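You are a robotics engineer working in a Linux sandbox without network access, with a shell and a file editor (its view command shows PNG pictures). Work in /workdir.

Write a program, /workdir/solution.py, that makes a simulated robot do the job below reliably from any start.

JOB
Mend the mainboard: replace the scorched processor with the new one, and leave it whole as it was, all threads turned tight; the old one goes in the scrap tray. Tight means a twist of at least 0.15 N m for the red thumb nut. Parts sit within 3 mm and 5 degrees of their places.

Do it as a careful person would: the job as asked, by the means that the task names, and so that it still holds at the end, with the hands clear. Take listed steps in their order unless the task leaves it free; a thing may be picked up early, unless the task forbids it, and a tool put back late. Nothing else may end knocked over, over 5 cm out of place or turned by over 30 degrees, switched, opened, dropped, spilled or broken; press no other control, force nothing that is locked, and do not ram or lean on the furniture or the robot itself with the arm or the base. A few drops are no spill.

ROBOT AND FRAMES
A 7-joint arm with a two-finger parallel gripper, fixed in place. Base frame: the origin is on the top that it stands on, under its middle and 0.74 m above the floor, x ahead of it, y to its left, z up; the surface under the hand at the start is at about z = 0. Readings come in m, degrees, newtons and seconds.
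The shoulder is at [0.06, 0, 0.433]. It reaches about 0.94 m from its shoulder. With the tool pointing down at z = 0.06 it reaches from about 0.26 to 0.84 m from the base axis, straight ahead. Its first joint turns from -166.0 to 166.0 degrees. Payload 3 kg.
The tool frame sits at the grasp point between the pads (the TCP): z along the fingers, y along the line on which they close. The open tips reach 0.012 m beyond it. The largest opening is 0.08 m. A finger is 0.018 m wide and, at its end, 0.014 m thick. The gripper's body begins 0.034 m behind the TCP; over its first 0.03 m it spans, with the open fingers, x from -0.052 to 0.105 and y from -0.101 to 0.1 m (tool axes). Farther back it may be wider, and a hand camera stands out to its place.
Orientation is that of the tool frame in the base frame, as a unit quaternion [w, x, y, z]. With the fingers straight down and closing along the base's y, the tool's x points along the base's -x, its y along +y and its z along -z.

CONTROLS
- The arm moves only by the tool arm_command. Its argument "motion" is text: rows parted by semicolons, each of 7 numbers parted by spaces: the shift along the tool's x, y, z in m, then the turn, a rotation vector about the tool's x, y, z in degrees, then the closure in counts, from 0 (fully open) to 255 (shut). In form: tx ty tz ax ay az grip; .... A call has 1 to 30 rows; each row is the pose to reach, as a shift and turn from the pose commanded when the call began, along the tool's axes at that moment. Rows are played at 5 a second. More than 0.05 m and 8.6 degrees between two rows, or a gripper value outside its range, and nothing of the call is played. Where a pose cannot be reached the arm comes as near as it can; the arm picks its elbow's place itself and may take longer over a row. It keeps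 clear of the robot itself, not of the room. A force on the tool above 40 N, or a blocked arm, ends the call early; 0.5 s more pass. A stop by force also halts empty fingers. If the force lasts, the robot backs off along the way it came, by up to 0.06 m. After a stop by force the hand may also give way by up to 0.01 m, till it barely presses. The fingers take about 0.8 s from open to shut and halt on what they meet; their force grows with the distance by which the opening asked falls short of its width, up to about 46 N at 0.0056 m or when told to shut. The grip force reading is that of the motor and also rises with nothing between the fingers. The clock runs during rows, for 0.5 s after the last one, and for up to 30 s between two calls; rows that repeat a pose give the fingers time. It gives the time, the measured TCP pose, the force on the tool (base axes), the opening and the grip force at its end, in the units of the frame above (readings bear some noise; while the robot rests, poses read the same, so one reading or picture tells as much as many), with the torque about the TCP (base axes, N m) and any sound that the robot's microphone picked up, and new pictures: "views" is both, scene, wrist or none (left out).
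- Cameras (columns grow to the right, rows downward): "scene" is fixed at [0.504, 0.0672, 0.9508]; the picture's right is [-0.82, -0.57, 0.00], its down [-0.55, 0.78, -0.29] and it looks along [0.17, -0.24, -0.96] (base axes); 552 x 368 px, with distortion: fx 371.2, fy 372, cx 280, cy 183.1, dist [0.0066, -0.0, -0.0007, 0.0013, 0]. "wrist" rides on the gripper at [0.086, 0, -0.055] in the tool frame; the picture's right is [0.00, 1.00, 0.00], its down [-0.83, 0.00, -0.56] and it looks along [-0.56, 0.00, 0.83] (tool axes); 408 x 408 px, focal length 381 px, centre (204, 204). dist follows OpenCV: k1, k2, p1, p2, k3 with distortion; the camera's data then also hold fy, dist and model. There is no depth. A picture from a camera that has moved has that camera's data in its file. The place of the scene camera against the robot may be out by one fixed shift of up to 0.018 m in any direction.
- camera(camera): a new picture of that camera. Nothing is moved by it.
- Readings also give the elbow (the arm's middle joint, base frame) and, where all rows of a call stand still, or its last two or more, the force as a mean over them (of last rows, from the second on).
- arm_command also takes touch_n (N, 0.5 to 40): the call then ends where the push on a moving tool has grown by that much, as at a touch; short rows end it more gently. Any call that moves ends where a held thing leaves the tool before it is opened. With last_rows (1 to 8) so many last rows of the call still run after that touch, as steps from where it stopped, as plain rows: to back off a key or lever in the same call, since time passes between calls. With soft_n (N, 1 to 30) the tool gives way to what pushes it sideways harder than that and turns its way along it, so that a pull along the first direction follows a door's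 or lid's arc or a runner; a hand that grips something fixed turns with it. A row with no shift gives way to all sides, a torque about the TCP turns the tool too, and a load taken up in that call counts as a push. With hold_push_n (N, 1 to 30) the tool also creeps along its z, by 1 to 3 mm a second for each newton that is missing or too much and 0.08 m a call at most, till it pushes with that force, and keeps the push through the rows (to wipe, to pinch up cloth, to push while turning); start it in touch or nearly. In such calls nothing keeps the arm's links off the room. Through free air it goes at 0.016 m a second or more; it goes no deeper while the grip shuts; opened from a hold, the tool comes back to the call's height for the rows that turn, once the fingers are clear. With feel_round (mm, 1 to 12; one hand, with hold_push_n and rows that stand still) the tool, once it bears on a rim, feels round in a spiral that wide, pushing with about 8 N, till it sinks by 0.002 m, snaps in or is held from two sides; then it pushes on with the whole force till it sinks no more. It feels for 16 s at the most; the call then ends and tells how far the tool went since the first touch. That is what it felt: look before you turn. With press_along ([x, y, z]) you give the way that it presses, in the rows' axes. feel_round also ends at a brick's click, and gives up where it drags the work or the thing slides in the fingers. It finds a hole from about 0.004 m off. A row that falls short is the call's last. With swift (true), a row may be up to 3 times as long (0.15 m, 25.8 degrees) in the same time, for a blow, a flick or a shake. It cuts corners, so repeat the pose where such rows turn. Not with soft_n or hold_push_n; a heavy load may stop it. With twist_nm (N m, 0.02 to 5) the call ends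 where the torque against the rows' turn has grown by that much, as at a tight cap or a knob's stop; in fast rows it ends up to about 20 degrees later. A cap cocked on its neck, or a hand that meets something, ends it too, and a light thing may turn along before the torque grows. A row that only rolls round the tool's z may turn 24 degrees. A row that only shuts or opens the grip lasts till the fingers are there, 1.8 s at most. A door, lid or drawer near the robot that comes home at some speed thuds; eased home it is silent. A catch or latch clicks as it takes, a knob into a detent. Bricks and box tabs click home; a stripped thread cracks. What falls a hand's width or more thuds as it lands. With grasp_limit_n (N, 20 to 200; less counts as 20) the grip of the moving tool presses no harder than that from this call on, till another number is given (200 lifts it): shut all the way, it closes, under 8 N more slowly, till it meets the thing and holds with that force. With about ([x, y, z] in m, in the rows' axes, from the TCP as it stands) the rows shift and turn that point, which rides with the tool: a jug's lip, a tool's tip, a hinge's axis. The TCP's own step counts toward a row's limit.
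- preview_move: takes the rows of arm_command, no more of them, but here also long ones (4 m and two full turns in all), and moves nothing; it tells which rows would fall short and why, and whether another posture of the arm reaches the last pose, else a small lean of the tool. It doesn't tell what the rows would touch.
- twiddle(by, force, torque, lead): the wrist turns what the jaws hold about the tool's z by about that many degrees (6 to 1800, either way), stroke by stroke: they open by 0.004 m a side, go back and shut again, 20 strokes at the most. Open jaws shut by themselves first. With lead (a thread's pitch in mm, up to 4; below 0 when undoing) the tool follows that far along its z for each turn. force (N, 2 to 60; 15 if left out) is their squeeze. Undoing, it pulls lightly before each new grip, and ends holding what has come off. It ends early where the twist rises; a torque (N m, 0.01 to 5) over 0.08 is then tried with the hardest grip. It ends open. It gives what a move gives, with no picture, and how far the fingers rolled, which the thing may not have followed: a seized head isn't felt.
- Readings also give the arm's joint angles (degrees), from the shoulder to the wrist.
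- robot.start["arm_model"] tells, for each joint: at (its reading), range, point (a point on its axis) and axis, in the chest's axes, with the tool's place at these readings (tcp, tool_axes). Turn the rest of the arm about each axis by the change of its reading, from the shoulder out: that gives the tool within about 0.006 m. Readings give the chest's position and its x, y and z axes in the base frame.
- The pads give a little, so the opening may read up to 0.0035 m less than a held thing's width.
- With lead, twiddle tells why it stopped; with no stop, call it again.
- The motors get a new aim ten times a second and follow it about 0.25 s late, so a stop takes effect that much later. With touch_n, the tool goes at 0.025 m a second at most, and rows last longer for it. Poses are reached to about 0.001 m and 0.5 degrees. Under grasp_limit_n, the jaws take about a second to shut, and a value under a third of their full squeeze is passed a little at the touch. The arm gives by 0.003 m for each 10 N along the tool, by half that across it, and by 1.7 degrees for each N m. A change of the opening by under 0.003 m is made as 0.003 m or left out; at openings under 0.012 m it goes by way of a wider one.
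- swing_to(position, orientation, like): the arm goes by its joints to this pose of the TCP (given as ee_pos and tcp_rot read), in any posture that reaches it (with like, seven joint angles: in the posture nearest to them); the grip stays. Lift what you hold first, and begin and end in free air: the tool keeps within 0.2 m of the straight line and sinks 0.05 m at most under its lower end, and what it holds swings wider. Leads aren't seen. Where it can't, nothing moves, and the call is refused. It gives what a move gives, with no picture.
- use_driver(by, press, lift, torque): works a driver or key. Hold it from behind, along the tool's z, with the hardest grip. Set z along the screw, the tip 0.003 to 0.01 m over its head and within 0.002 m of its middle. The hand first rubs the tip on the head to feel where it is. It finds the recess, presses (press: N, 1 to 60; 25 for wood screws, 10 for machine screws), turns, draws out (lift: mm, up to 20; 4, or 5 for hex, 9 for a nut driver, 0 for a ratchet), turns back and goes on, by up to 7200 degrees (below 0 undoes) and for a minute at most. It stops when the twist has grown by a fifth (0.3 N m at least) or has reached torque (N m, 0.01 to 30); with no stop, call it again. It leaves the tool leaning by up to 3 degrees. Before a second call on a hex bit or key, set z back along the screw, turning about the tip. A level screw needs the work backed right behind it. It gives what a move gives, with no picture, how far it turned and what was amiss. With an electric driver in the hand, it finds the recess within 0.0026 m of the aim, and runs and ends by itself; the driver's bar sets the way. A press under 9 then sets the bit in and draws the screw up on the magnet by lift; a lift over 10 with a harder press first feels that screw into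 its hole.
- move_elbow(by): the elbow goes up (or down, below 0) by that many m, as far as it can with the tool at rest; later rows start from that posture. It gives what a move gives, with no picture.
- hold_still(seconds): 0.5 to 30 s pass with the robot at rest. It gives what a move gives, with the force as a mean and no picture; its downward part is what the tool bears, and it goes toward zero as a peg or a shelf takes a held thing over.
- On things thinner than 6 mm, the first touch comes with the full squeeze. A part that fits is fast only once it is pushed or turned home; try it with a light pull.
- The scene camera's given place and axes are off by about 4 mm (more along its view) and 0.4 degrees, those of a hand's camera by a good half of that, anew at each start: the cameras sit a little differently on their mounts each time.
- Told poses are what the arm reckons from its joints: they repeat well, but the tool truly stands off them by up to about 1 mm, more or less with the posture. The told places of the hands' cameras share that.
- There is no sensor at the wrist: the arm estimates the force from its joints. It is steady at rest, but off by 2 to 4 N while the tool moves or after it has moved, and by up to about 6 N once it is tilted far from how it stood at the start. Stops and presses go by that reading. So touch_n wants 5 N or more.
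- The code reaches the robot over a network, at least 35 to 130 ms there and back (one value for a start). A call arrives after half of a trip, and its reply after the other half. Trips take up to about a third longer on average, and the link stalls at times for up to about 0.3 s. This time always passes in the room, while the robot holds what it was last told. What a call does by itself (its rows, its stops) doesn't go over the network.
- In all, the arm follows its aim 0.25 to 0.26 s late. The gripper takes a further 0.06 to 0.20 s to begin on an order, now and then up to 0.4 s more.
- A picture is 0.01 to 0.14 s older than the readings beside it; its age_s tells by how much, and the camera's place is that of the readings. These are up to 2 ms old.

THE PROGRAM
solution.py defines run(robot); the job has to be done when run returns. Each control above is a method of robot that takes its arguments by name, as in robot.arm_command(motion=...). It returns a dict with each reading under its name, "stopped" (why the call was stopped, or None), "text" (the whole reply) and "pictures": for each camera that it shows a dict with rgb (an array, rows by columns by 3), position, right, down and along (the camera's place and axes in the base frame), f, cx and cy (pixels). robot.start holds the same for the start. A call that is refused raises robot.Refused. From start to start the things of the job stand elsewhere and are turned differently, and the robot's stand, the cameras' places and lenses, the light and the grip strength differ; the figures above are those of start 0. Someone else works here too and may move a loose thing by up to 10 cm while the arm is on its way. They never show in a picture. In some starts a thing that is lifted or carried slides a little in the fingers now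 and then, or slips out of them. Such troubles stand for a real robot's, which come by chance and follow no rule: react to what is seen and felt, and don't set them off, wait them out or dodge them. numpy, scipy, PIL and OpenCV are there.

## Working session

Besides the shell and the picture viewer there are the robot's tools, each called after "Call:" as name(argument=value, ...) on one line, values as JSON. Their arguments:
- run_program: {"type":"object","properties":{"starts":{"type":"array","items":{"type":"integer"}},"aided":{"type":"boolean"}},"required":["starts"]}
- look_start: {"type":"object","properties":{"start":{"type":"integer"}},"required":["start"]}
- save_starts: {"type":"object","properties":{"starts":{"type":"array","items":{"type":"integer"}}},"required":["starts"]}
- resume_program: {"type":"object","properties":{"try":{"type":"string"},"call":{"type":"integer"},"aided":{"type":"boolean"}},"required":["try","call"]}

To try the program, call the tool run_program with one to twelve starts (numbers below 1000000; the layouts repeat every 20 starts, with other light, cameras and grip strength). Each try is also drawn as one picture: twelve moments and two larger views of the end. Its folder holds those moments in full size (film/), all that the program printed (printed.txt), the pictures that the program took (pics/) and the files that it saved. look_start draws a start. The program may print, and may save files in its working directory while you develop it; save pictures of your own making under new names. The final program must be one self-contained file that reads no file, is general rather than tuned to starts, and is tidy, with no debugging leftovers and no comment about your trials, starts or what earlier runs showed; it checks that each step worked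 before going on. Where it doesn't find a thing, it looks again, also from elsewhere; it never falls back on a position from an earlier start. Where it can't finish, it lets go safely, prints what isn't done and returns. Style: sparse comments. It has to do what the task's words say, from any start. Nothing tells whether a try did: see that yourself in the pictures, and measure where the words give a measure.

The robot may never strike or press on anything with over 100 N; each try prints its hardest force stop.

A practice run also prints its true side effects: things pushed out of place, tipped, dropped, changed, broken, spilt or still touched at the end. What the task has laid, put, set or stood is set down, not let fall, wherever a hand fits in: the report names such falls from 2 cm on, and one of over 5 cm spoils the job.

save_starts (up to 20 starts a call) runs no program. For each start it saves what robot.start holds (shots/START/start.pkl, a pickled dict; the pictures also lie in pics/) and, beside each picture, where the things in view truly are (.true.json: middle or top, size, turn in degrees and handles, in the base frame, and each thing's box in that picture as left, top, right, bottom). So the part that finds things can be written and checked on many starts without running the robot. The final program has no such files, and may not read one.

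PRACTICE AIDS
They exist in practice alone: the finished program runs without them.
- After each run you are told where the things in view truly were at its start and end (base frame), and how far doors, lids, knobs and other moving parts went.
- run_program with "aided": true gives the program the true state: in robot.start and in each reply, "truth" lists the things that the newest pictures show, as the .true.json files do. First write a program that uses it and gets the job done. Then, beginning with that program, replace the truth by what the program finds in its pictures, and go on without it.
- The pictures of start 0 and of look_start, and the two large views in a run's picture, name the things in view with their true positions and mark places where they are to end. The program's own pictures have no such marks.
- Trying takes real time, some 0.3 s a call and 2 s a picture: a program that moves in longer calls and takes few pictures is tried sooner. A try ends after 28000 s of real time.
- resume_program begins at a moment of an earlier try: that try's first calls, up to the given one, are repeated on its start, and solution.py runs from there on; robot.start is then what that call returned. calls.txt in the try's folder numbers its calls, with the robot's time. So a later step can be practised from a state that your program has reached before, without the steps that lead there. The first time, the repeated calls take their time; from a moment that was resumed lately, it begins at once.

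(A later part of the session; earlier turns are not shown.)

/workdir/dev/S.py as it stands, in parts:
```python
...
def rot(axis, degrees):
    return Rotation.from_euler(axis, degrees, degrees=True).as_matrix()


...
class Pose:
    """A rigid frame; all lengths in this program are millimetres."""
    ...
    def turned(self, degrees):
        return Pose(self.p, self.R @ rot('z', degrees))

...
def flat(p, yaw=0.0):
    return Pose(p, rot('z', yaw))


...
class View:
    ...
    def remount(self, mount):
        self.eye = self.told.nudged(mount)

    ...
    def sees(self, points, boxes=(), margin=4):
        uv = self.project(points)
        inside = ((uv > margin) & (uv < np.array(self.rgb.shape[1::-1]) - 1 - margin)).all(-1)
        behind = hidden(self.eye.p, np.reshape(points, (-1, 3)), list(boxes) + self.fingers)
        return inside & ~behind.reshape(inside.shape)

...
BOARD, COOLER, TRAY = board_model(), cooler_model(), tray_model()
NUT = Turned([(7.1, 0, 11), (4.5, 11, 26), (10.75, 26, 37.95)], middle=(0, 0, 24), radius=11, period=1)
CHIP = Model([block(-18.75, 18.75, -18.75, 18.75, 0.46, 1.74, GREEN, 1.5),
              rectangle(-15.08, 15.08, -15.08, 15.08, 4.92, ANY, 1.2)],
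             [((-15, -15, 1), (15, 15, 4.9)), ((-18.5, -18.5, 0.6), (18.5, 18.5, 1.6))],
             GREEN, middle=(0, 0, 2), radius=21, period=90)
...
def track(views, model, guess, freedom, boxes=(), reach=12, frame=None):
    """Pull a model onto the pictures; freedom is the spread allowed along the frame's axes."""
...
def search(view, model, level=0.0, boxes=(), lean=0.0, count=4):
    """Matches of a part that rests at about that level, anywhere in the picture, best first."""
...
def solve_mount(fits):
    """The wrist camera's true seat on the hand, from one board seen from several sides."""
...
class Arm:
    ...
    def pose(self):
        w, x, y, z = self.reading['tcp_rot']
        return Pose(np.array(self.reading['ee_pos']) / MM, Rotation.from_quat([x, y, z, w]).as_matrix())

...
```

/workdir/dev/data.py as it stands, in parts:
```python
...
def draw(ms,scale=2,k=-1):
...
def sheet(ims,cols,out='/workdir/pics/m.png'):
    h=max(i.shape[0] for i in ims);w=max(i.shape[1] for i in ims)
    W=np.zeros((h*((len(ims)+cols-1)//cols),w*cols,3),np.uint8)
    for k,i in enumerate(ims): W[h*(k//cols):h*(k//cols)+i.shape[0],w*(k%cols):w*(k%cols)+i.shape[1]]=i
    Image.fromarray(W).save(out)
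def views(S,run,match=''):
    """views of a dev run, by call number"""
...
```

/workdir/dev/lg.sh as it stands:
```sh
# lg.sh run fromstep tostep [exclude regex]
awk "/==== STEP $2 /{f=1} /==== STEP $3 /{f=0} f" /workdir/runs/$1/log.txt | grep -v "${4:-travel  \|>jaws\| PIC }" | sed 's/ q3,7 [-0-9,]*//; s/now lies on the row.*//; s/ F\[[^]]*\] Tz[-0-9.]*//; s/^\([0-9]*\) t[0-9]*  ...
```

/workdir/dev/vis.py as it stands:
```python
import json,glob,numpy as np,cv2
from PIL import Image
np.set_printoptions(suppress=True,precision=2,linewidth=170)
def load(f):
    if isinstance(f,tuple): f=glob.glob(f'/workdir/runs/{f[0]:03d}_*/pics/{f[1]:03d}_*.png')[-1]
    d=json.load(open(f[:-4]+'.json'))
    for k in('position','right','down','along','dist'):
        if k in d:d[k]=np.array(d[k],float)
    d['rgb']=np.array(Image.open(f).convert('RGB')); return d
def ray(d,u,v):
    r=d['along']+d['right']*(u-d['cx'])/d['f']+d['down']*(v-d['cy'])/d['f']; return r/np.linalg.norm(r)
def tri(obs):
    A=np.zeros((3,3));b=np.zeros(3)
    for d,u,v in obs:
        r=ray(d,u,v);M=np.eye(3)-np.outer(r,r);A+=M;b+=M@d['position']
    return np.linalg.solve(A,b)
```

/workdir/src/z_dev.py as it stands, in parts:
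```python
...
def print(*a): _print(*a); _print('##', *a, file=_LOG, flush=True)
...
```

View /workdir/pics/m.png

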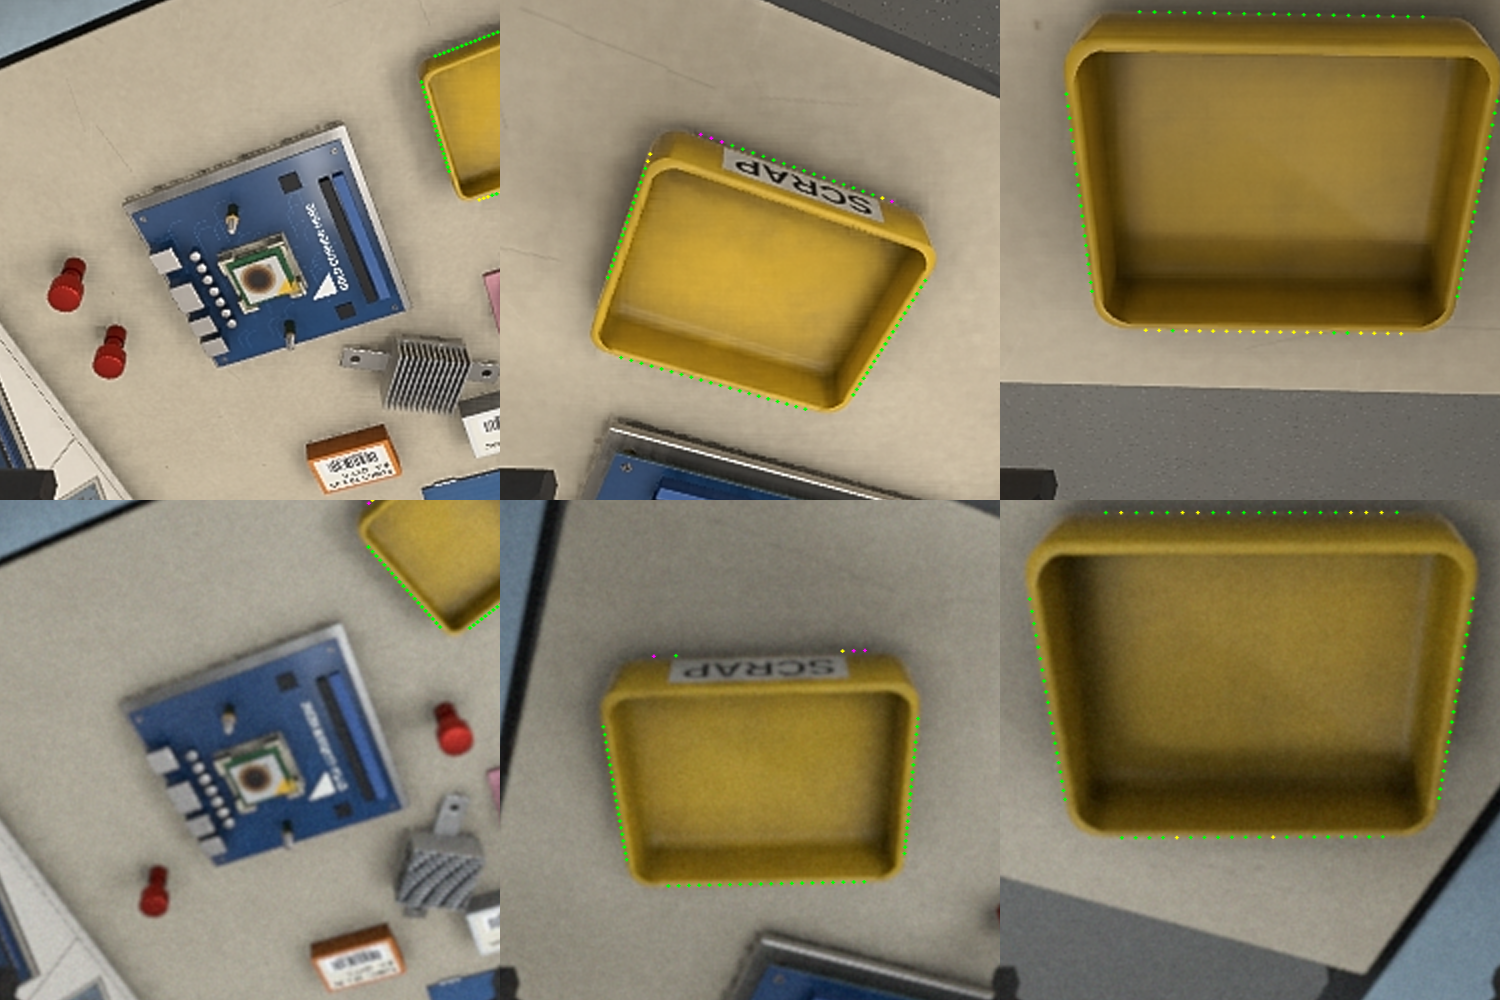

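```bash
cd /workdir/dev; cat > t16.py <<'E'
import S,sys
from S import *
from data import *
np.set_printoptions(suppress=True,precision=2,linewidth=200)
for run in sorted(glob.glob('/workdir/runs/'+sys.argv[1]+'_*')):
  run=run.split('/')[-1]
  V=views(S,run); R={}
  for n,v in V.items():
    if v.tool is None or v.tool.p[2]>170 or 'survey' in v.name: continue
    for t in v.truth:
      M={'scrap tray':TRAY,'processor':CHIP,'finned cooler':COOLER,'red thumb nut':NUT,'mainboard':BOARD}.get(t['name'])
      if M is None or 'centre' not in t or t['tilt']>1: continue
      z=t['foot_top_z'][0]*1e3
      g=flat(np.r_[np.array(t['centre'][:2])*1e3,z],t['yaw'])
      if M is BOARD: g=g.turned(180)@Pose((0,-8,0)) if abs(t['yaw'])>90 else g@Pose((0,-8,0))
      if z>16 or not v.sees(g(M.middle)[None],margin=80)[0]: continue
      m=track([v],M,g,(3,3,0,0,0,3),reach=6)
      if m.score>.65: R.setdefault(t['name'],[]).append(rot('z',-v.tool.yaw)@(m.pose.p-g.p))
  print(run[-2:],json.load(open(f'/workdir/runs/{run}/views.json'))[str(n)]['mount'].__class__ and np.array(json.load(open(f'/workdir/runs/{run}/views.json'))[str(n)]['mount']),{k[-5:]:(len(r),np.mean(r,0)[:2]) for k,r in R.items()})
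E
python t16.py 014 | sed 's/array//g'
```

```text
20 [-0.1   1.06 -2.62 -0.21  0.18  0.02] {'board': (15, ([-0.94, -0.42])), ' tray': (6, ([-0.07,  0.6 ])), 'essor': (2, ([-0.08, -0.05])), 'ooler': (2, ([ 0.47, -1.26])), 'b nut': (2, ([-0.22, -0.09]))}
21 [ 0.64 -0.31  0.54  0.03  0.04  0.03] {'board': (5, ([ 0.65, -0.03])), 'b nut': (1, ([1.46, 1.76])), ' tray': (8, ([0.22, 0.11])), 'essor': (1, ([-0.75,  0.54]))}
22 [-1.32  1.56  1.95  0.22 -0.    0.11] {'board': (16, ([-0.41, -0.63])), ' tray': (6, ([-0.42, -0.65])), 'essor': (2, ([ 0.08, -0.29])), 'ooler': (1, ([-1.33, -0.56])), 'b nut': (2, ([ 0.83, -0.17]))}
25 [-2.8   2.52 -4.33  0.2   0.24 -0.36] {'board': (5, ([2.62, 1.64])), ' tray': (11, ([2.1 , 1.68]))}
26 [ 1.25 -1.88  1.87  0.12  0.05  0.14] {'board': (44, ([0.18, 0.53])), ' tray': (8, ([ 0.4 , -0.14])), 'essor': (3, ([0.43, 0.3 ])), 'ooler': (1, ([-0.19,  0.72])), 'b nut': (1, ([-0.44,  0.64]))}
31 [-0.69  2.32  2.56  0.07  0.12 -0.21] {'board': (8, ([-0.24, -0.11])), ' tray': (8, ([0.23, 0.35])), 'essor': (7, ([-0.15, -0.72])), 'b nut': (6, ([ 0.64, -0.84])), 'ooler': (1, ([0.54, 1.41]))}
```

```bash
cd /workdir/dev; sh lg.sh 014_start25 0 2 | grep -v 'thumb\|cooler\|close_on\|tray\|stand\|essor' | head -24; cat > t17.py <<'E'
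import S,sys
from S import *
from data import *
np.set_printoptions(suppress=True,precision=2,linewidth=200)
V=views(S,'014_start25','survey')
vs=[v for v in V.values() if v.tool is not None]
g=search(vs[0],BOARD,count=2)[0]
ms=[g]+[track([v],BOARD,g.pose,(5,5,3,1,1,2),(),16) for v in vs[1:]]
sheet([draw([m],1.3) for m in ms],3)
for m in ms: print(m.score,m.pose.p,m.pose.yaw,m.pose.tilt)
x,p=solve_mount([m.fits[0] for m in ms]); print(x,p.p)
for v in vs:
    v.remount(x); m=track([v],BOARD,flat(p.p,p.yaw),(3,3,0,0,0,2),(),8); print(m.score,m.pose.p,m.pose.yaw)
E
python t17.py
```

```text
==== STEP 0 at call 0
1 t1 survey>scout [488. 102.9 370. ] y-0.0 tl0.0 w79.9/0.0 
 fit search BOARD 0.97/385 [ 637.8 -256.87 -0.27] y0.50 tl0.0 d [-0.15 -0.29 -0.27 0. -0. 0.5 ]
 T mainboard [ 630. -245. 20.] -180.0 0 [0.0, 0.041]
 fit search BOARD 0.95/377 [ 632.89 -250.8 -2. ] y-0.02 tl0.0 d [ 0.87 0.07 -2. 0. 0. -0.02]
 fit survey BOARD 0.51/223 [ 633.93 -250.34 -5.04] y0.12 tl0.2 d [ 1.03 0.46 -3.04 -0.04 -0.17 0.14]
 fit survey BOARD 0.97/277 [ 634.57 -251.02 -4.89] y0.04 tl0.1 d [ 1.68 -0.22 -2.88 0.07 0.03 0.06]
 fit survey BOARD 0.98/288 [ 628.95 -248.51 -4.94] y-0.00 tl0.1 d [-3.94 2.29 -2.93 0.01 -0.09 0.02]
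 fit survey BOARD 0.42/275 [ 630.06 -254.8 -1.68] y-0.36 tl2.3 d [-2.83 -4. 0.32 -2.26 -0.26 -0.33]
## Done: find the mainboard
==== STEP 1 at call 12
 fit watch_board BOARD 0.97/265 [ 632.43 -250.92 -0.24] y0.41 tl0.0 d [ 0.62 -0.04 -0. -0. 0. -0.05]
 fit engage NUT 0.81/97 [ 582.47 -251.14 30.96] y0.41 tl0.0 d [ 0.04 0.13 -0.5 -0. -0. 0. ] *
22 t119 remove_nut>twiddle {'by': -1800, 'lead': -0.7, 'force': 25} [ 579.6 -251.8 71.2] y-152.7 tl0.6 w34.3/0.1 fingers rolled: -921.0 | strokes: 7
 T mainboard [ 630. -244. 20.] 180.0 0 [0.0, 0.041]
 fit watch_board BOARD 0.98/269 [ 631.86 -250.29 -0.24] y0.02 tl0.0 d [-0.56 0.63 -0. -0. 0. -0.39]
 fit engage NUT 0.78/98 [ 581.88 -250.23 33.02] y0.02 tl0.0 d [ 0.01 0.08 -1.44 -0. -0. 0. ] *
30 t198 remove_nut>twiddle {'by': -1800, 'lead': -0.7, 'force': 25} [ 578.6 -251.4 71.2] y-153.4 tl0.9 w34.3/0.0 fingers rolled: -920.0 | strokes: 6
 T mainboard [ 629. -244. 20.] 179.0 0 [0.0, 0.041]
 fit watch_board BOARD 0.98/270 [ 631.62 -249.98 -0.24] y-0.32 tl0.0 d [-0.25 0.32 -0. -0. 0. -0.34]
 fit engage NUT 0.78/98 [ 581.64 -249.62 35.07] y-0.32 tl0.0 d [ 0.02 0.07 3.61 -0. 0. 0. ] *
38 t237 remove_nut>twiddle {'by': -1800, 'lead': -0.7, 'force': 25} [ 578.9 -250.1 73.3] y-153.7 tl0.2 w21.1/21.5 fingers rolled: -380.0 | strokes: 3 | stopped: it has come off its thread an
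39 take>grasp {'grasp_limit_n': 30} [ 578.7 -250. 74.2] y-153.7 tl0.2 w21.1/36.4 
40 take>rise [ 578.8 -250. 88.6] y-153.7 tl0.2 w21.1/36.4 
0.9450261780104712 [ 632.89 -250.8    -2.  ] -0.020108287251981938 1.6154155476968805e-05
0.7570621468926554 [ 633.95 -256.87   -5.12] 0.11305463563264492 0.13269657997425272
0.8498583569405099 [ 634.57 -251.01   -4.9 ] 0.037709805743512806 0.06451807471414582
0.8253968253968254 [ 628.96 -248.5    -4.95] -0.007591569947829679 0.07691150708454216
0.40105540897097625 [ 630.66 -253.88   -5.49] -0.14389818604350235 0.5462261940622312
[-3.19  1.06 -5.18  0.02  0.04  0.08] [ 631.73 -253.1    -0.23]
0.9502617801047121 [ 631.66 -253.     -0.23] -0.025315576163180087
0.7627118644067796 [ 631.24 -254.58   -0.23] 0.00972425367306485
0.8470254957507082 [ 631.6  -253.04   -0.23] -0.02709924433390331
0.8306878306878307 [ 630.4  -251.81   -0.23] -0.04268777848469449
0.8242894056847545 [ 629.16 -253.13   -0.23] -0.036870129421210936
```

View /workdir/pics/m.png

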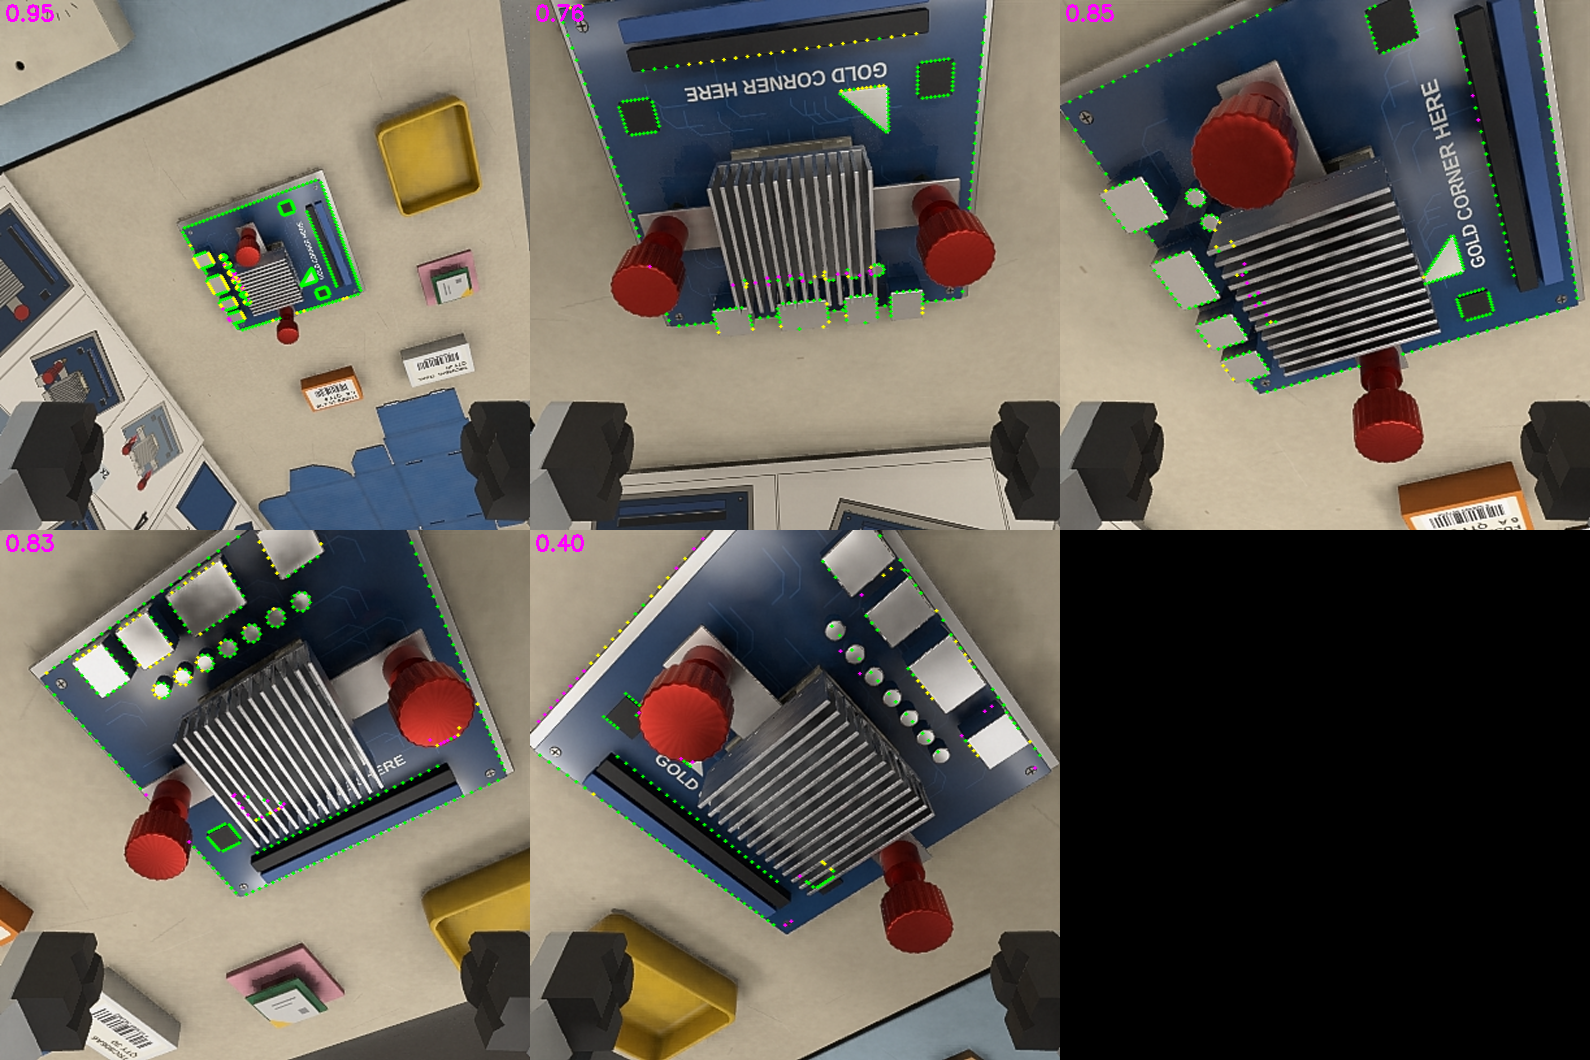

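```bash
cd /workdir; cat runs/014*/log.txt | grep '^ *fit' | awk '{split($4,a,"/"); print $2"_"$3, a[1]}' | sort -k1,1 -k2,2n | awk '{v[$1]=v[$1]" "$2; n[$1]++} END{for(k in v){split(v[k],x," "); printf "%s n=%d: ",k,n[k]; for(i=1;i<=7&&i<=n[k];i++) printf "%s ",x[i]; print "... med",x[int((n[k]+1)/2)]}}' | sort; sh dev/lg.sh 014_start20 9 12 | grep 'twist\|engage NUT\|STEP' ; sh dev/lg.sh 014_start22 7 12 | grep 'twist\|engage NUT\|STEP\|twiddle'
```

```text
confirm_seated_CHIP n=4: 0.92 0.93 0.95 0.97 ... med 0.93
confirm_seated_COOLER n=4: 0.90 0.93 0.93 0.93 ... med 0.93
cross_bearing_CHIP n=28: 0.67 0.77 0.81 0.81 0.82 0.85 0.87 ... med 0.94
cross_bearing_TRAY n=26: 0.15 0.17 0.31 0.36 0.51 0.52 0.60 ... med 0.73
engage_NUT n=56: 0.58 0.58 0.60 0.60 0.62 0.62 0.63 ... med 0.75
locate_CHIP n=11: 0.58 0.59 0.62 0.69 0.71 0.75 0.76 ... med 0.75
locate_COOLER n=4: 0.76 0.84 0.84 0.84 ... med 0.84
locate_NUT n=5: 0.85 0.94 0.94 0.94 0.95 ... med 0.94
locate_TRAY n=20: 0.34 0.46 0.53 0.53 0.59 0.60 0.78 ... med 0.87
search_BOARD n=12: 0.82 0.90 0.91 0.91 0.92 0.93 0.95 ... med 0.93
search_CHIP n=14: 0.58 0.60 0.78 0.85 0.86 0.86 0.87 ... med 0.87
search_TRAY n=12: 0.46 0.67 0.71 0.71 0.73 0.83 0.84 ... med 0.83
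survey_BOARD n=24: 0.42 0.51 0.90 0.90 0.91 0.91 0.92 ... med 0.94
watch_board_BOARD n=125: 0.82 0.82 0.83 0.84 0.84 0.84 0.84 ... med 0.94
watch_load_CHIP n=22: 0.83 0.85 0.89 0.89 0.89 0.89 0.91 ... med 0.91
watch_load_COOLER n=20: 0.63 0.65 0.68 0.68 0.71 0.72 0.73 ... med 0.76
watch_load_NUT n=104: 0.33 0.66 0.69 0.69 0.70 0.72 0.73 ... med 0.88
==== STEP 9 at call 244
 fit engage NUT 0.79/98 [ 577.86 -253.69 31.27] y0.23 tl0.0 d [ 0.04 0.03 -0.28 -0. -0. 0. ] *
 >> twist 0.06 [(180.0, 0.032)]
 >> twist 0.05 [(119.0, 0.032)]
 >> twist 0.12 [(59.0, 0.032)]
 >> twist 0.27 [(14.0, 0.031)]
==== STEP 10 at call 269
 fit engage NUT 0.62/79 [ 677.69 -253.83 30.41] y0.44 tl0.0 d [ 0.03 0.02 -1.14 -0. 0. 0. ] *
 >> twist 0.28 [(-35.0, 0.031)]
 >> twist 0.23 [(-36.0, 0.031)]
==== STEP 11 at call 285
 fit engage NUT 0.75/98 [ 578.2 -253.85 31.1 ] y-0.63 tl0.0 d [ 0.04 -0.03 -0.45 -0. -0. 0. ] *
 >> twist 0.25 [(8.0, 0.031)]
 >> twist 0.11 [(6.0, 0.031)]
==== STEP 7 at call 179
 fit engage NUT 0.69/100 [ 578.94 -253.23 35.83] y-0.51 tl0.0 d [ 0.03 -0.01 4.08 0. -0. 0. ] *
199 t756 fit_nut>twiddle {'by': 1800, 'lead': 0.7, 'force': 20, 'torque': 0.08} [ 578.8 -252.7 70.2] y-165.1 tl0.4 w34.2/0.0 fingers rolled: 1070.0 | strokes: 7
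 fit engage NUT 0.74/99 [ 578.7 -252.96 33.66] y-0.47 tl0.0 d [ 0.02 -0.01 1.91 0. -0. 0. ] *
207 t831 fit_nut>twiddle {'by': np.float64(1176.3533388842961), 'lead': 0.7, 'force': 20, 'torque': 0.08} [ 578.4 -252.3 66.9] y-163.8 tl0.8 w34.3/0.1 fingers rolled: 1070.0 | strokes: 7
 fit engage NUT 0.79/98 [ 578.2 -252.98 31.35] y-0.63 tl0.0 d [ 0.04 -0.03 -3.4 0. -0. 0. ] *
==== STEP 8 at call 214
 fit engage NUT 0.58/98 [ 678.63 -253.37 35.5 ] y-0.51 tl0.0 d [ 0.05 0.14 3.75 -0. -0. -0. ] *
235 t946 fit_nut>twiddle {'by': 1800, 'lead': 0.7, 'force': 20, 'torque': 0.08} [ 678.6 -253. 70.5] y-150.1 tl0.4 w34.3/0.1 fingers rolled: 701.0 | strokes: 10
 fit engage NUT 0.69/98 [ 678.83 -253.75 33.97] y-0.54 tl0.0 d [ 0.06 0.06 -0.77 -0. -0. 0. ] *
243 t1022 fit_nut>twiddle {'by': np.float64(1563.6315619072102), 'lead': 0.7, 'force': 20, 'torque': 0.08} [ 678.2 -250.9 69.5] y-150.5 tl0.5 w34.3/0.1 fingers rolled: 1060.0 | strokes: 7
 fit engage NUT 0.71/97 [ 678.31 -252.93 31.63] y-0.19 tl0.0 d [ 0.04 0.03 -3.12 -0. -0. 0. ] *
251 t1072 fit_nut>twiddle {'by': np.float64(358.3800597996755), 'lead': 0.7, 'force': 20, 'torque': 0.08} [ 678.9 -251.9 67.3] y12.2 tl0.6 w34.3/0.0 fingers rolled: 358.0 | strokes: 6
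 fit engage NUT 0.75/97 [ 678.65 -252.7 30.82] y-0.21 tl0.0 d [ 0.06 0.08 -0.93 -0. -0. 0. ] *
==== STEP 9 at call 257
 fit engage NUT 0.77/98 [ 578.81 -252.43 31.26] y-0.20 tl0.0 d [ 0.05 0. -0.49 0. -0. 0. ] *
 >> twist 0.07 [(2.0, 0.031)]
 >> twist 0.17 [(-31.0, 0.031)]
 >> twist 0.21 [(-34.0, 0.031)]
==== STEP 10 at call 277
 fit engage NUT 0.68/97 [ 678.48 -252.95 30.84] y-0.20 tl0.0 d [ 0.07 0.01 -0.9 -0. -0. 0. ] *
 >> twist 0.20 [(6.0, 0.032)]
 >> twist 0.25 [(-3.0, 0.032)]
==== STEP 11 at call 293
 fit engage NUT 0.73/98 [ 578.66 -252.33 31.12] y-0.93 tl0.0 d [ 0.02 0.01 -0.62 0. -0. 0. ] *
 >> twist 0.13 [(-35.0, 0.031)]
 >> twist 0.23 [(-35.0, 0.031)]
```

```bash
cd /workdir; grep -h 'twiddle' runs/0{08,10,11,12,13}*/log.txt runs/0{08,10,11,12,13}*/printed.txt 2>/dev/null | grep "torque" | grep stopped | sed 's/F\[[^]]*\]//' | cut -c1-420 | head -8; grep -h -o 'stopped[^|]*' runs/01*/log.txt | sed 's/[0-9.]\+/N/g' | cut -c1-200 | sort | uniq -c; grep 'wring' runs/014_start20/log.txt | sed 's/F\[[^]]*\]//' | cut -c1-150 | sed -n '9,24p'
```

```text
292 t917 fit_nut>twiddle {'by': 1800, 'lead': 0.7, 'force': 20, 'torque': 0.08} [ 479.5 -302.9   66.5] y-97.5 tl0.6  Tz0.54 w33.3/0.1 q3,7 -16,34 fingers rolled: 852.0 | strokes: 7 | stopped: the twist at the wrist rose to the torque asked for
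356 t1130 fit_nut>twiddle {'by': 1800, 'lead': 0.7, 'force': 20, 'torque': 0.08} [ 580.3 -303.2   66.3] y-4.6 tl0.5  Tz0.2 w34.2/0.0 q3,7 -2,-27 fingers rolled: 547.0 | strokes: 10 | stopped: the twist at the wrist rose to the torque asked for
365 t1156 tighten>twiddle {'by': 720, 'lead': 0.7, 'force': 30, 'torque': 0.25} [ 479.9 -303.1   67.8] y20.3 tl0.7  Tz0.33 w34.2/0.0 q3,7 3,-52 fingers rolled: 27.0 | strokes: 2 | stopped: the twist at the wrist rose to the torque asked for
374 t1193 tighten>twiddle {'by': 720, 'lead': 0.7, 'force': 30, 'torque': 0.25} [ 580.1 -303.8   67.1] y-18.5 tl0.3  Tz0.29 w34.2/0.0 q3,7 -3,-16 fingers rolled: 174.0 | strokes: 4 | stopped: the twist at the wrist rose to the torque asked for
160 t207 twiddle {'by': 360, 'lead': 0.7, 'force': 30, 'torque': 0.25} [ 480.2 -303.3   67. ] y-19.7 tl0.1  Tz0.26 w33.9/0.1 q3,7 -10,-35 fingers rolled: 184.0 | strokes: 5 | stopped: the twist at the wrist rose to the torque asked for
twiddle{'by': 1800, 'lead': 0.7, 'force': 20, 'torque': 0.22} |t 734.2 p [ 478.5 -252.3   66.1] err [-1.8  1.   0.2] e [-65.3  -0.3  -0.4] F [-0.2, 0.2, 0.0] T [0.12, -0.11, -0.15] w 0.0338 0.0 | mean force: [-0.12, 0.33, 0.09] | fingers rolled: 646.0 | strokes: 7 | stopped: the twist at the wrist rose to the torque asked for
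    204 stopped in row N: TOUCH now lies on the row's line, as far along as the tool got
     16 stopped: it has come off its thread and is still held
      5 stopped: the twist at the wrist rose to the torque asked for
260 t1120 tighten>wring>grasp {'grasp_limit_n': 200} [ 577.4 -253.8   68.5] y6.4 tl0.2  Tz-0.08 w20.8/48.8 q3,7 0,-32 
261 t1122 tighten>wring  [ 577.9 -252.6   68.4] y-53.7 tl0.1  Tz0.1 w20.8/47.7 q3,7 -10,15 
262 t1124 tighten>wring>jaws  [ 578.  -252.6   68.4] y-53.7 tl0.1  Tz-0.02 w29.0/0.1 q3,7 -10,15 
263 t1125 tighten>wring  [ 577.8 -253.9   68.5] y6.5 tl0.3  Tz-0.1 w29.0/0.1 q3,7 0,-32 
265 t1126 tighten>wring>grasp {'grasp_limit_n': 200} [ 577.9 -253.6   68.6] y6.2 tl0.2  Tz-0.08 w20.7/48.3 q3,7 0,-32 
266 t1128 tighten>wring  [ 578.4 -253.1   68.5] y-53.0 tl0.2  Tz0.22 w20.8/47.7 q3,7 -10,14 
267 t1129 tighten>wring>jaws  [ 577.6 -253.9   68.7] y-53.7 tl0.2  Tz-0.05 w29.0/0.0 q3,7 -10,15 
268 t1130 tighten>wring  [ 577.9 -253.7   68.7] y6.7 tl0.1  Tz-0.07 w29.0/0.0 q3,7 0,-32 
276 t1141 tighten>wring>grasp {'grasp_limit_n': 200} [ 678.1 -253.7   67.8] y9.5 tl0.0  Tz-0.24 w20.8/47.5 q3,7 1,-31 
277 t1143 tighten>wring  [ 678.1 -253.8   67.8] y-50.1 tl0.1  Tz0.21 w20.6/48.1 q3,7 -10,19 
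278 t1145 tighten>wring>jaws  [ 678.  -254.1   67.8] y-50.3 tl0.1  Tz-0.07 w28.6/0.1 q3,7 -10,19 
279 t1146 tighten>wring  [ 677.7 -254.2   68.3] y10.1 tl0.2  Tz-0.09 w28.6/0.0 q3,7 1,-31 
281 t1147 tighten>wring>grasp {'grasp_limit_n': 200} [ 677.7 -255.    68.5] y9.6 tl0.1  Tz0.07 w20.8/47.5 q3,7 1,-31 
282 t1149 tighten>wring  [ 677.9 -253.4   68.4] y-49.8 tl0.3  Tz0.16 w20.6/48.4 q3,7 -10,19 
283 t1150 tighten>wring>jaws  [ 677.3 -254.4   68.1] y-50.6 tl0.1  Tz-0.07 w28.6/0.1 q3,7 -10,20 
284 t1152 tighten>wring  [ 677.9 -253.5   67.8] y10.2 tl0.2  Tz-0.1 w28.6/0.1 q3,7 1,-31 
```

```bash
cd /workdir; grep -h 'fit watch_load' runs/014*/log.txt | grep -v '\*$' | awk '{print $3,$4,$0}' | sed 's/ *fit watch_load.* d \[/ [/; s/  */ /g' | sort | awk '{c[$1]++; if(c[$1]<=12 || ($1=="NUT" && c[$1]%3==0)) print}'; grep -h 'watch_load' runs/01[12]*/log.txt | grep NUT | sed 's/  */ /g' | cut -c1-170 | head -12
```

```text
CHIP 0.83/133 [-0.08 -0.06 0.54 -0.02 -0.14 -0.44] grip [-0.76 -0.06 9.76]
CHIP 0.89/133 [ 0.48 -0.98 -0.11 0.03 0.04 0.07] grip [ 0.12 -0.98 9.74]
CHIP 0.89/133 [ 0.62 -0.54 -0.2 0.01 -0.28 0.01] grip [ 0.51 -0.54 9.67]
CHIP 0.89/133 [-0.19 0.11 0.53 0.12 -0.47 0.23] grip [-0.88 0.08 10.44]
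CHIP 0.91/133 [ 1.39 -0.2 -0.32 -0.08 0.02 0.18] grip [ 1.09 -0.19 9.53]
CHIP 0.91/134 [ 0.34 -0.17 0.9 0.01 -0.43 0.3 ] grip [ 0.91 -0.17 10.88]
CHIP 0.91/134 [ 0.63 -0.12 0.35 0.01 -0.36 -0.31] grip [ 0.37 -0.12 10.2 ]
CHIP 0.93/132 [-1.14 0.06 0.16 0. -0.72 -0.27] grip [-1.5 0.06 10.32]
CHIP 0.93/132 [-1.4 -0.93 0.3 0.04 -0.24 -0.05] grip [-1.18 -0.94 9.83]
CHIP 0.94/130 [-0.39 0.01 -0.05 0.03 0.92 -0.02] grip [-1.56 -0.91 9.9 ]
CHIP 0.96/132 [-0.13 0.02 0.1 -0. -0.09 -0.07] grip [-1.33 -0.91 9.93]
COOLER 0.63/155 [ 0.91 -0.16 0.08 -0.05 -0.19 -0.05] grip [ 0.51 -0.14 20.64]
COOLER 0.65/158 [-1.06 -0.01 0.18 0.12 -0.28 -0.31] grip [-1.23 -0.05 20.03]
COOLER 0.68/146 [-0.6 -0.1 0.44 0.03 -0.2 -0.18] grip [-0.75 -0.11 20.41]
COOLER 0.72/152 [-0.43 -0.19 0.77 0.04 -0.21 0.17] grip [-0.55 -0.2 20.72]
COOLER 0.75/152 [-0.4 -1.12 0.02 -0.07 -0.18 -0.17] grip [-0.33 -1.09 20.18]
COOLER 0.76/149 [-0.43 -0.49 0.53 -0.03 -0.04 -0.25] grip [-0.71 -0.48 20.5 ]
COOLER 0.76/152 [-0.23 -1.08 -0.47 -0.07 -0.05 -0.19] grip [-0.6 -1.05 19.88]
COOLER 0.77/164 [-0.93 1.09 0.53 0.01 -0.06 0. ] grip [-0.89 1.08 20.67]
COOLER 0.79/158 [ 0.13 -0.47 -0.09 0.09 0.1 0.25] grip [ 0.09 -0.5 19.96]
COOLER 0.80/143 [ 0.01 -0.08 -0.23 -0.03 -0. 0.07] grip [-0.16 -0.07 19.24]
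NUT 0.33/76 [-1.72 1.01 0.07 -0.01 -0.03 0. ] grip [-1.48 1.02 34.1 ]
NUT 0.66/65 [ 0.5 -0.98 -0.08 0.01 0.02 0. ] grip [ 0.48 -0.99 32.59]
NUT 0.69/65 [-0.09 0.06 -0.27 -0.01 -0.11 -0.01] grip [-0.34 0.07 33.25]
NUT 0.69/66 [-0.68 -0.69 -0.24 0.04 -0.2 -0.01] grip [-0.62 -0.71 32.78]
NUT 0.70/64 [ 0.51 -0.14 -0.31 0.03 -0.05 -0. ] grip [ 0.43 -0.15 32.47]
NUT 0.72/64 [-0.36 -0.17 -0.31 -0.04 -0.11 -0. ] grip [-0.37 -0.15 33.43]
NUT 0.73/68 [ 1.28 -0. -0.1 0.02 0.05 0.01] grip [ 4.93 0.13 29.02]
NUT 0.74/64 [ 1.06 0.02 -0.19 0. 0.11 0. ] grip [ 2.88 0.14 29.79]
NUT 0.74/65 [-0.36 -1.05 -0. -0.02 -0.17 -0.01] grip [-0.41 -1.04 33.7 ]
NUT 0.74/67 [-0.37 -1.06 -0.33 0.03 -0.11 -0. ] grip [-0.47 -1.08 33.02]
NUT 0.75/64 [-0.21 0.05 -0.17 -0.06 -0.18 0. ] grip [-0.32 0.08 32.69]
NUT 0.75/68 [ 1.06 0. 0.11 -0. 0.03 0. ] grip [ 6.64 0.15 28.87]
NUT 0.77/66 [-0.12 -0.66 -0.22 0.05 -0.26 -0.02] grip [ 0.01 -0.69 32.98]
NUT 0.78/78 [ 0.86 -0.27 -0.39 -0.05 -0.11 -0. ] grip [ 0.79 -0.24 32.97]
NUT 0.81/65 [ 0.06 0.03 0.03 0.01 -0.09 0.01] grip [ 1.59 0.14 30.18]
NUT 0.84/63 [ 0.12 -0. -0.1 -0. -0.07 -0. ] grip [ 1.77 0.11 29.98]
NUT 0.86/66 [-0.01 -0. 0.02 -0.02 0.04 -0.01] grip [ 3.76 0.16 28.99]
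NUT 0.87/72 [-0. -0.02 0.01 -0.01 0.03 0.02] grip [ 8.24 0.18 28.43]
NUT 0.88/72 [-0.05 -0.01 0.03 -0. 0.05 0.01] grip [ 8.23 0.17 28.36]
NUT 0.90/72 [-0. 0.01 -0.02 0.01 0.07 -0.04] grip [ 8.27 0.17 28.4 ]
NUT 0.90/72 [-0.02 0.01 -0.02 0.01 0.09 -0.03] grip [ 8.26 0.17 28.33]
NUT 0.91/72 [ 0.02 0.01 0.01 0.01 0.01 -0.03] grip [ 8.31 0.17 28.29]
NUT 0.91/72 [-0.07 0.04 0.03 0.03 0.04 -0.06] grip [ 8.28 0.18 28.27]
NUT 0.92/72 [-0.01 0.01 -0.03 0.02 0.07 -0.04] grip [ 8.28 0.17 28.28]
NUT 0.92/72 [-0.08 0. 0.15 0.01 -0.02 -0.02] grip [ 8.34 0.15 28.17]
 fit watch_load NUT 0.30/76 [ 618.37 -474.81 39.77] y-90.16 tl0.3 d [ 0.5 0.19 -0.01 -0.01 0.02 0. ]
 fit watch_load NUT 0.81/76 [ 618.36 -474.14 46.07] y-90.17 tl1.2 d [ 1.77 0.17 -6.32 -0.09 -0.92 0. ]
 fit watch_load NUT 0.32/77 [ 552.19 -474.79 39.97] y-90.49 tl0.3 d [ 0.52 -0.41 -0.01 0.03 0.02 -0. ]
 fit watch_load NUT 0.80/75 [ 552.14 -473.65 45.79] y-90.49 tl0.9 d [ 2.13 -0.29 -5.83 0.22 -0.69 -0. ]
 fit watch_load NUT 0.58/76 [ 581.7 -350.97 69.62] y0.31 tl0.3 d [-0.35 0.34 -0.06 0.02 -0.03 -0. ]
 fit watch_load NUT 0.80/76 [ 580.46 -350.84 71.11] y0.31 tl0.5 d [ 1.34 0.45 -1.53 -0.01 -0.77 -0. ]
 fit watch_load NUT 0.80/76 [ 580.03 -350.72 68.63] y0.76 tl0.3 d [-0.05 0.13 -0. 0.01 0.07 0. ]
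 fit watch_load NUT 0.80/76 [ 580.06 -350.73 68.5 ] y0.76 tl0.7 d [-0.38 0.11 0.13 -0.03 0.59 0. ]
 fit watch_load NUT 0.80/76 [ 580.07 -351.88 67.88] y0.76 tl0.1 d [ 0.52 -0.27 0.05 0.04 0.02 -0. ]
 fit watch_load NUT 0.80/76 [ 580.11 -351.89 67.85] y0.76 tl0.1 d [ 0.47 -0.26 0.08 0.07 0.04 -0. ]
 fit watch_load NUT 0.82/78 [ 580.31 -353.14 67.95] y0.88 tl0.1 d [ 0.06 -0.32 0.13 0.01 -0.01 -0. ]
 fit watch_load NUT 0.81/78 [ 580.6 -353.14 67.67] y0.88 tl0.2 d [-0.31 -0.32 0.41 -0. 0.13 -0. ]
```

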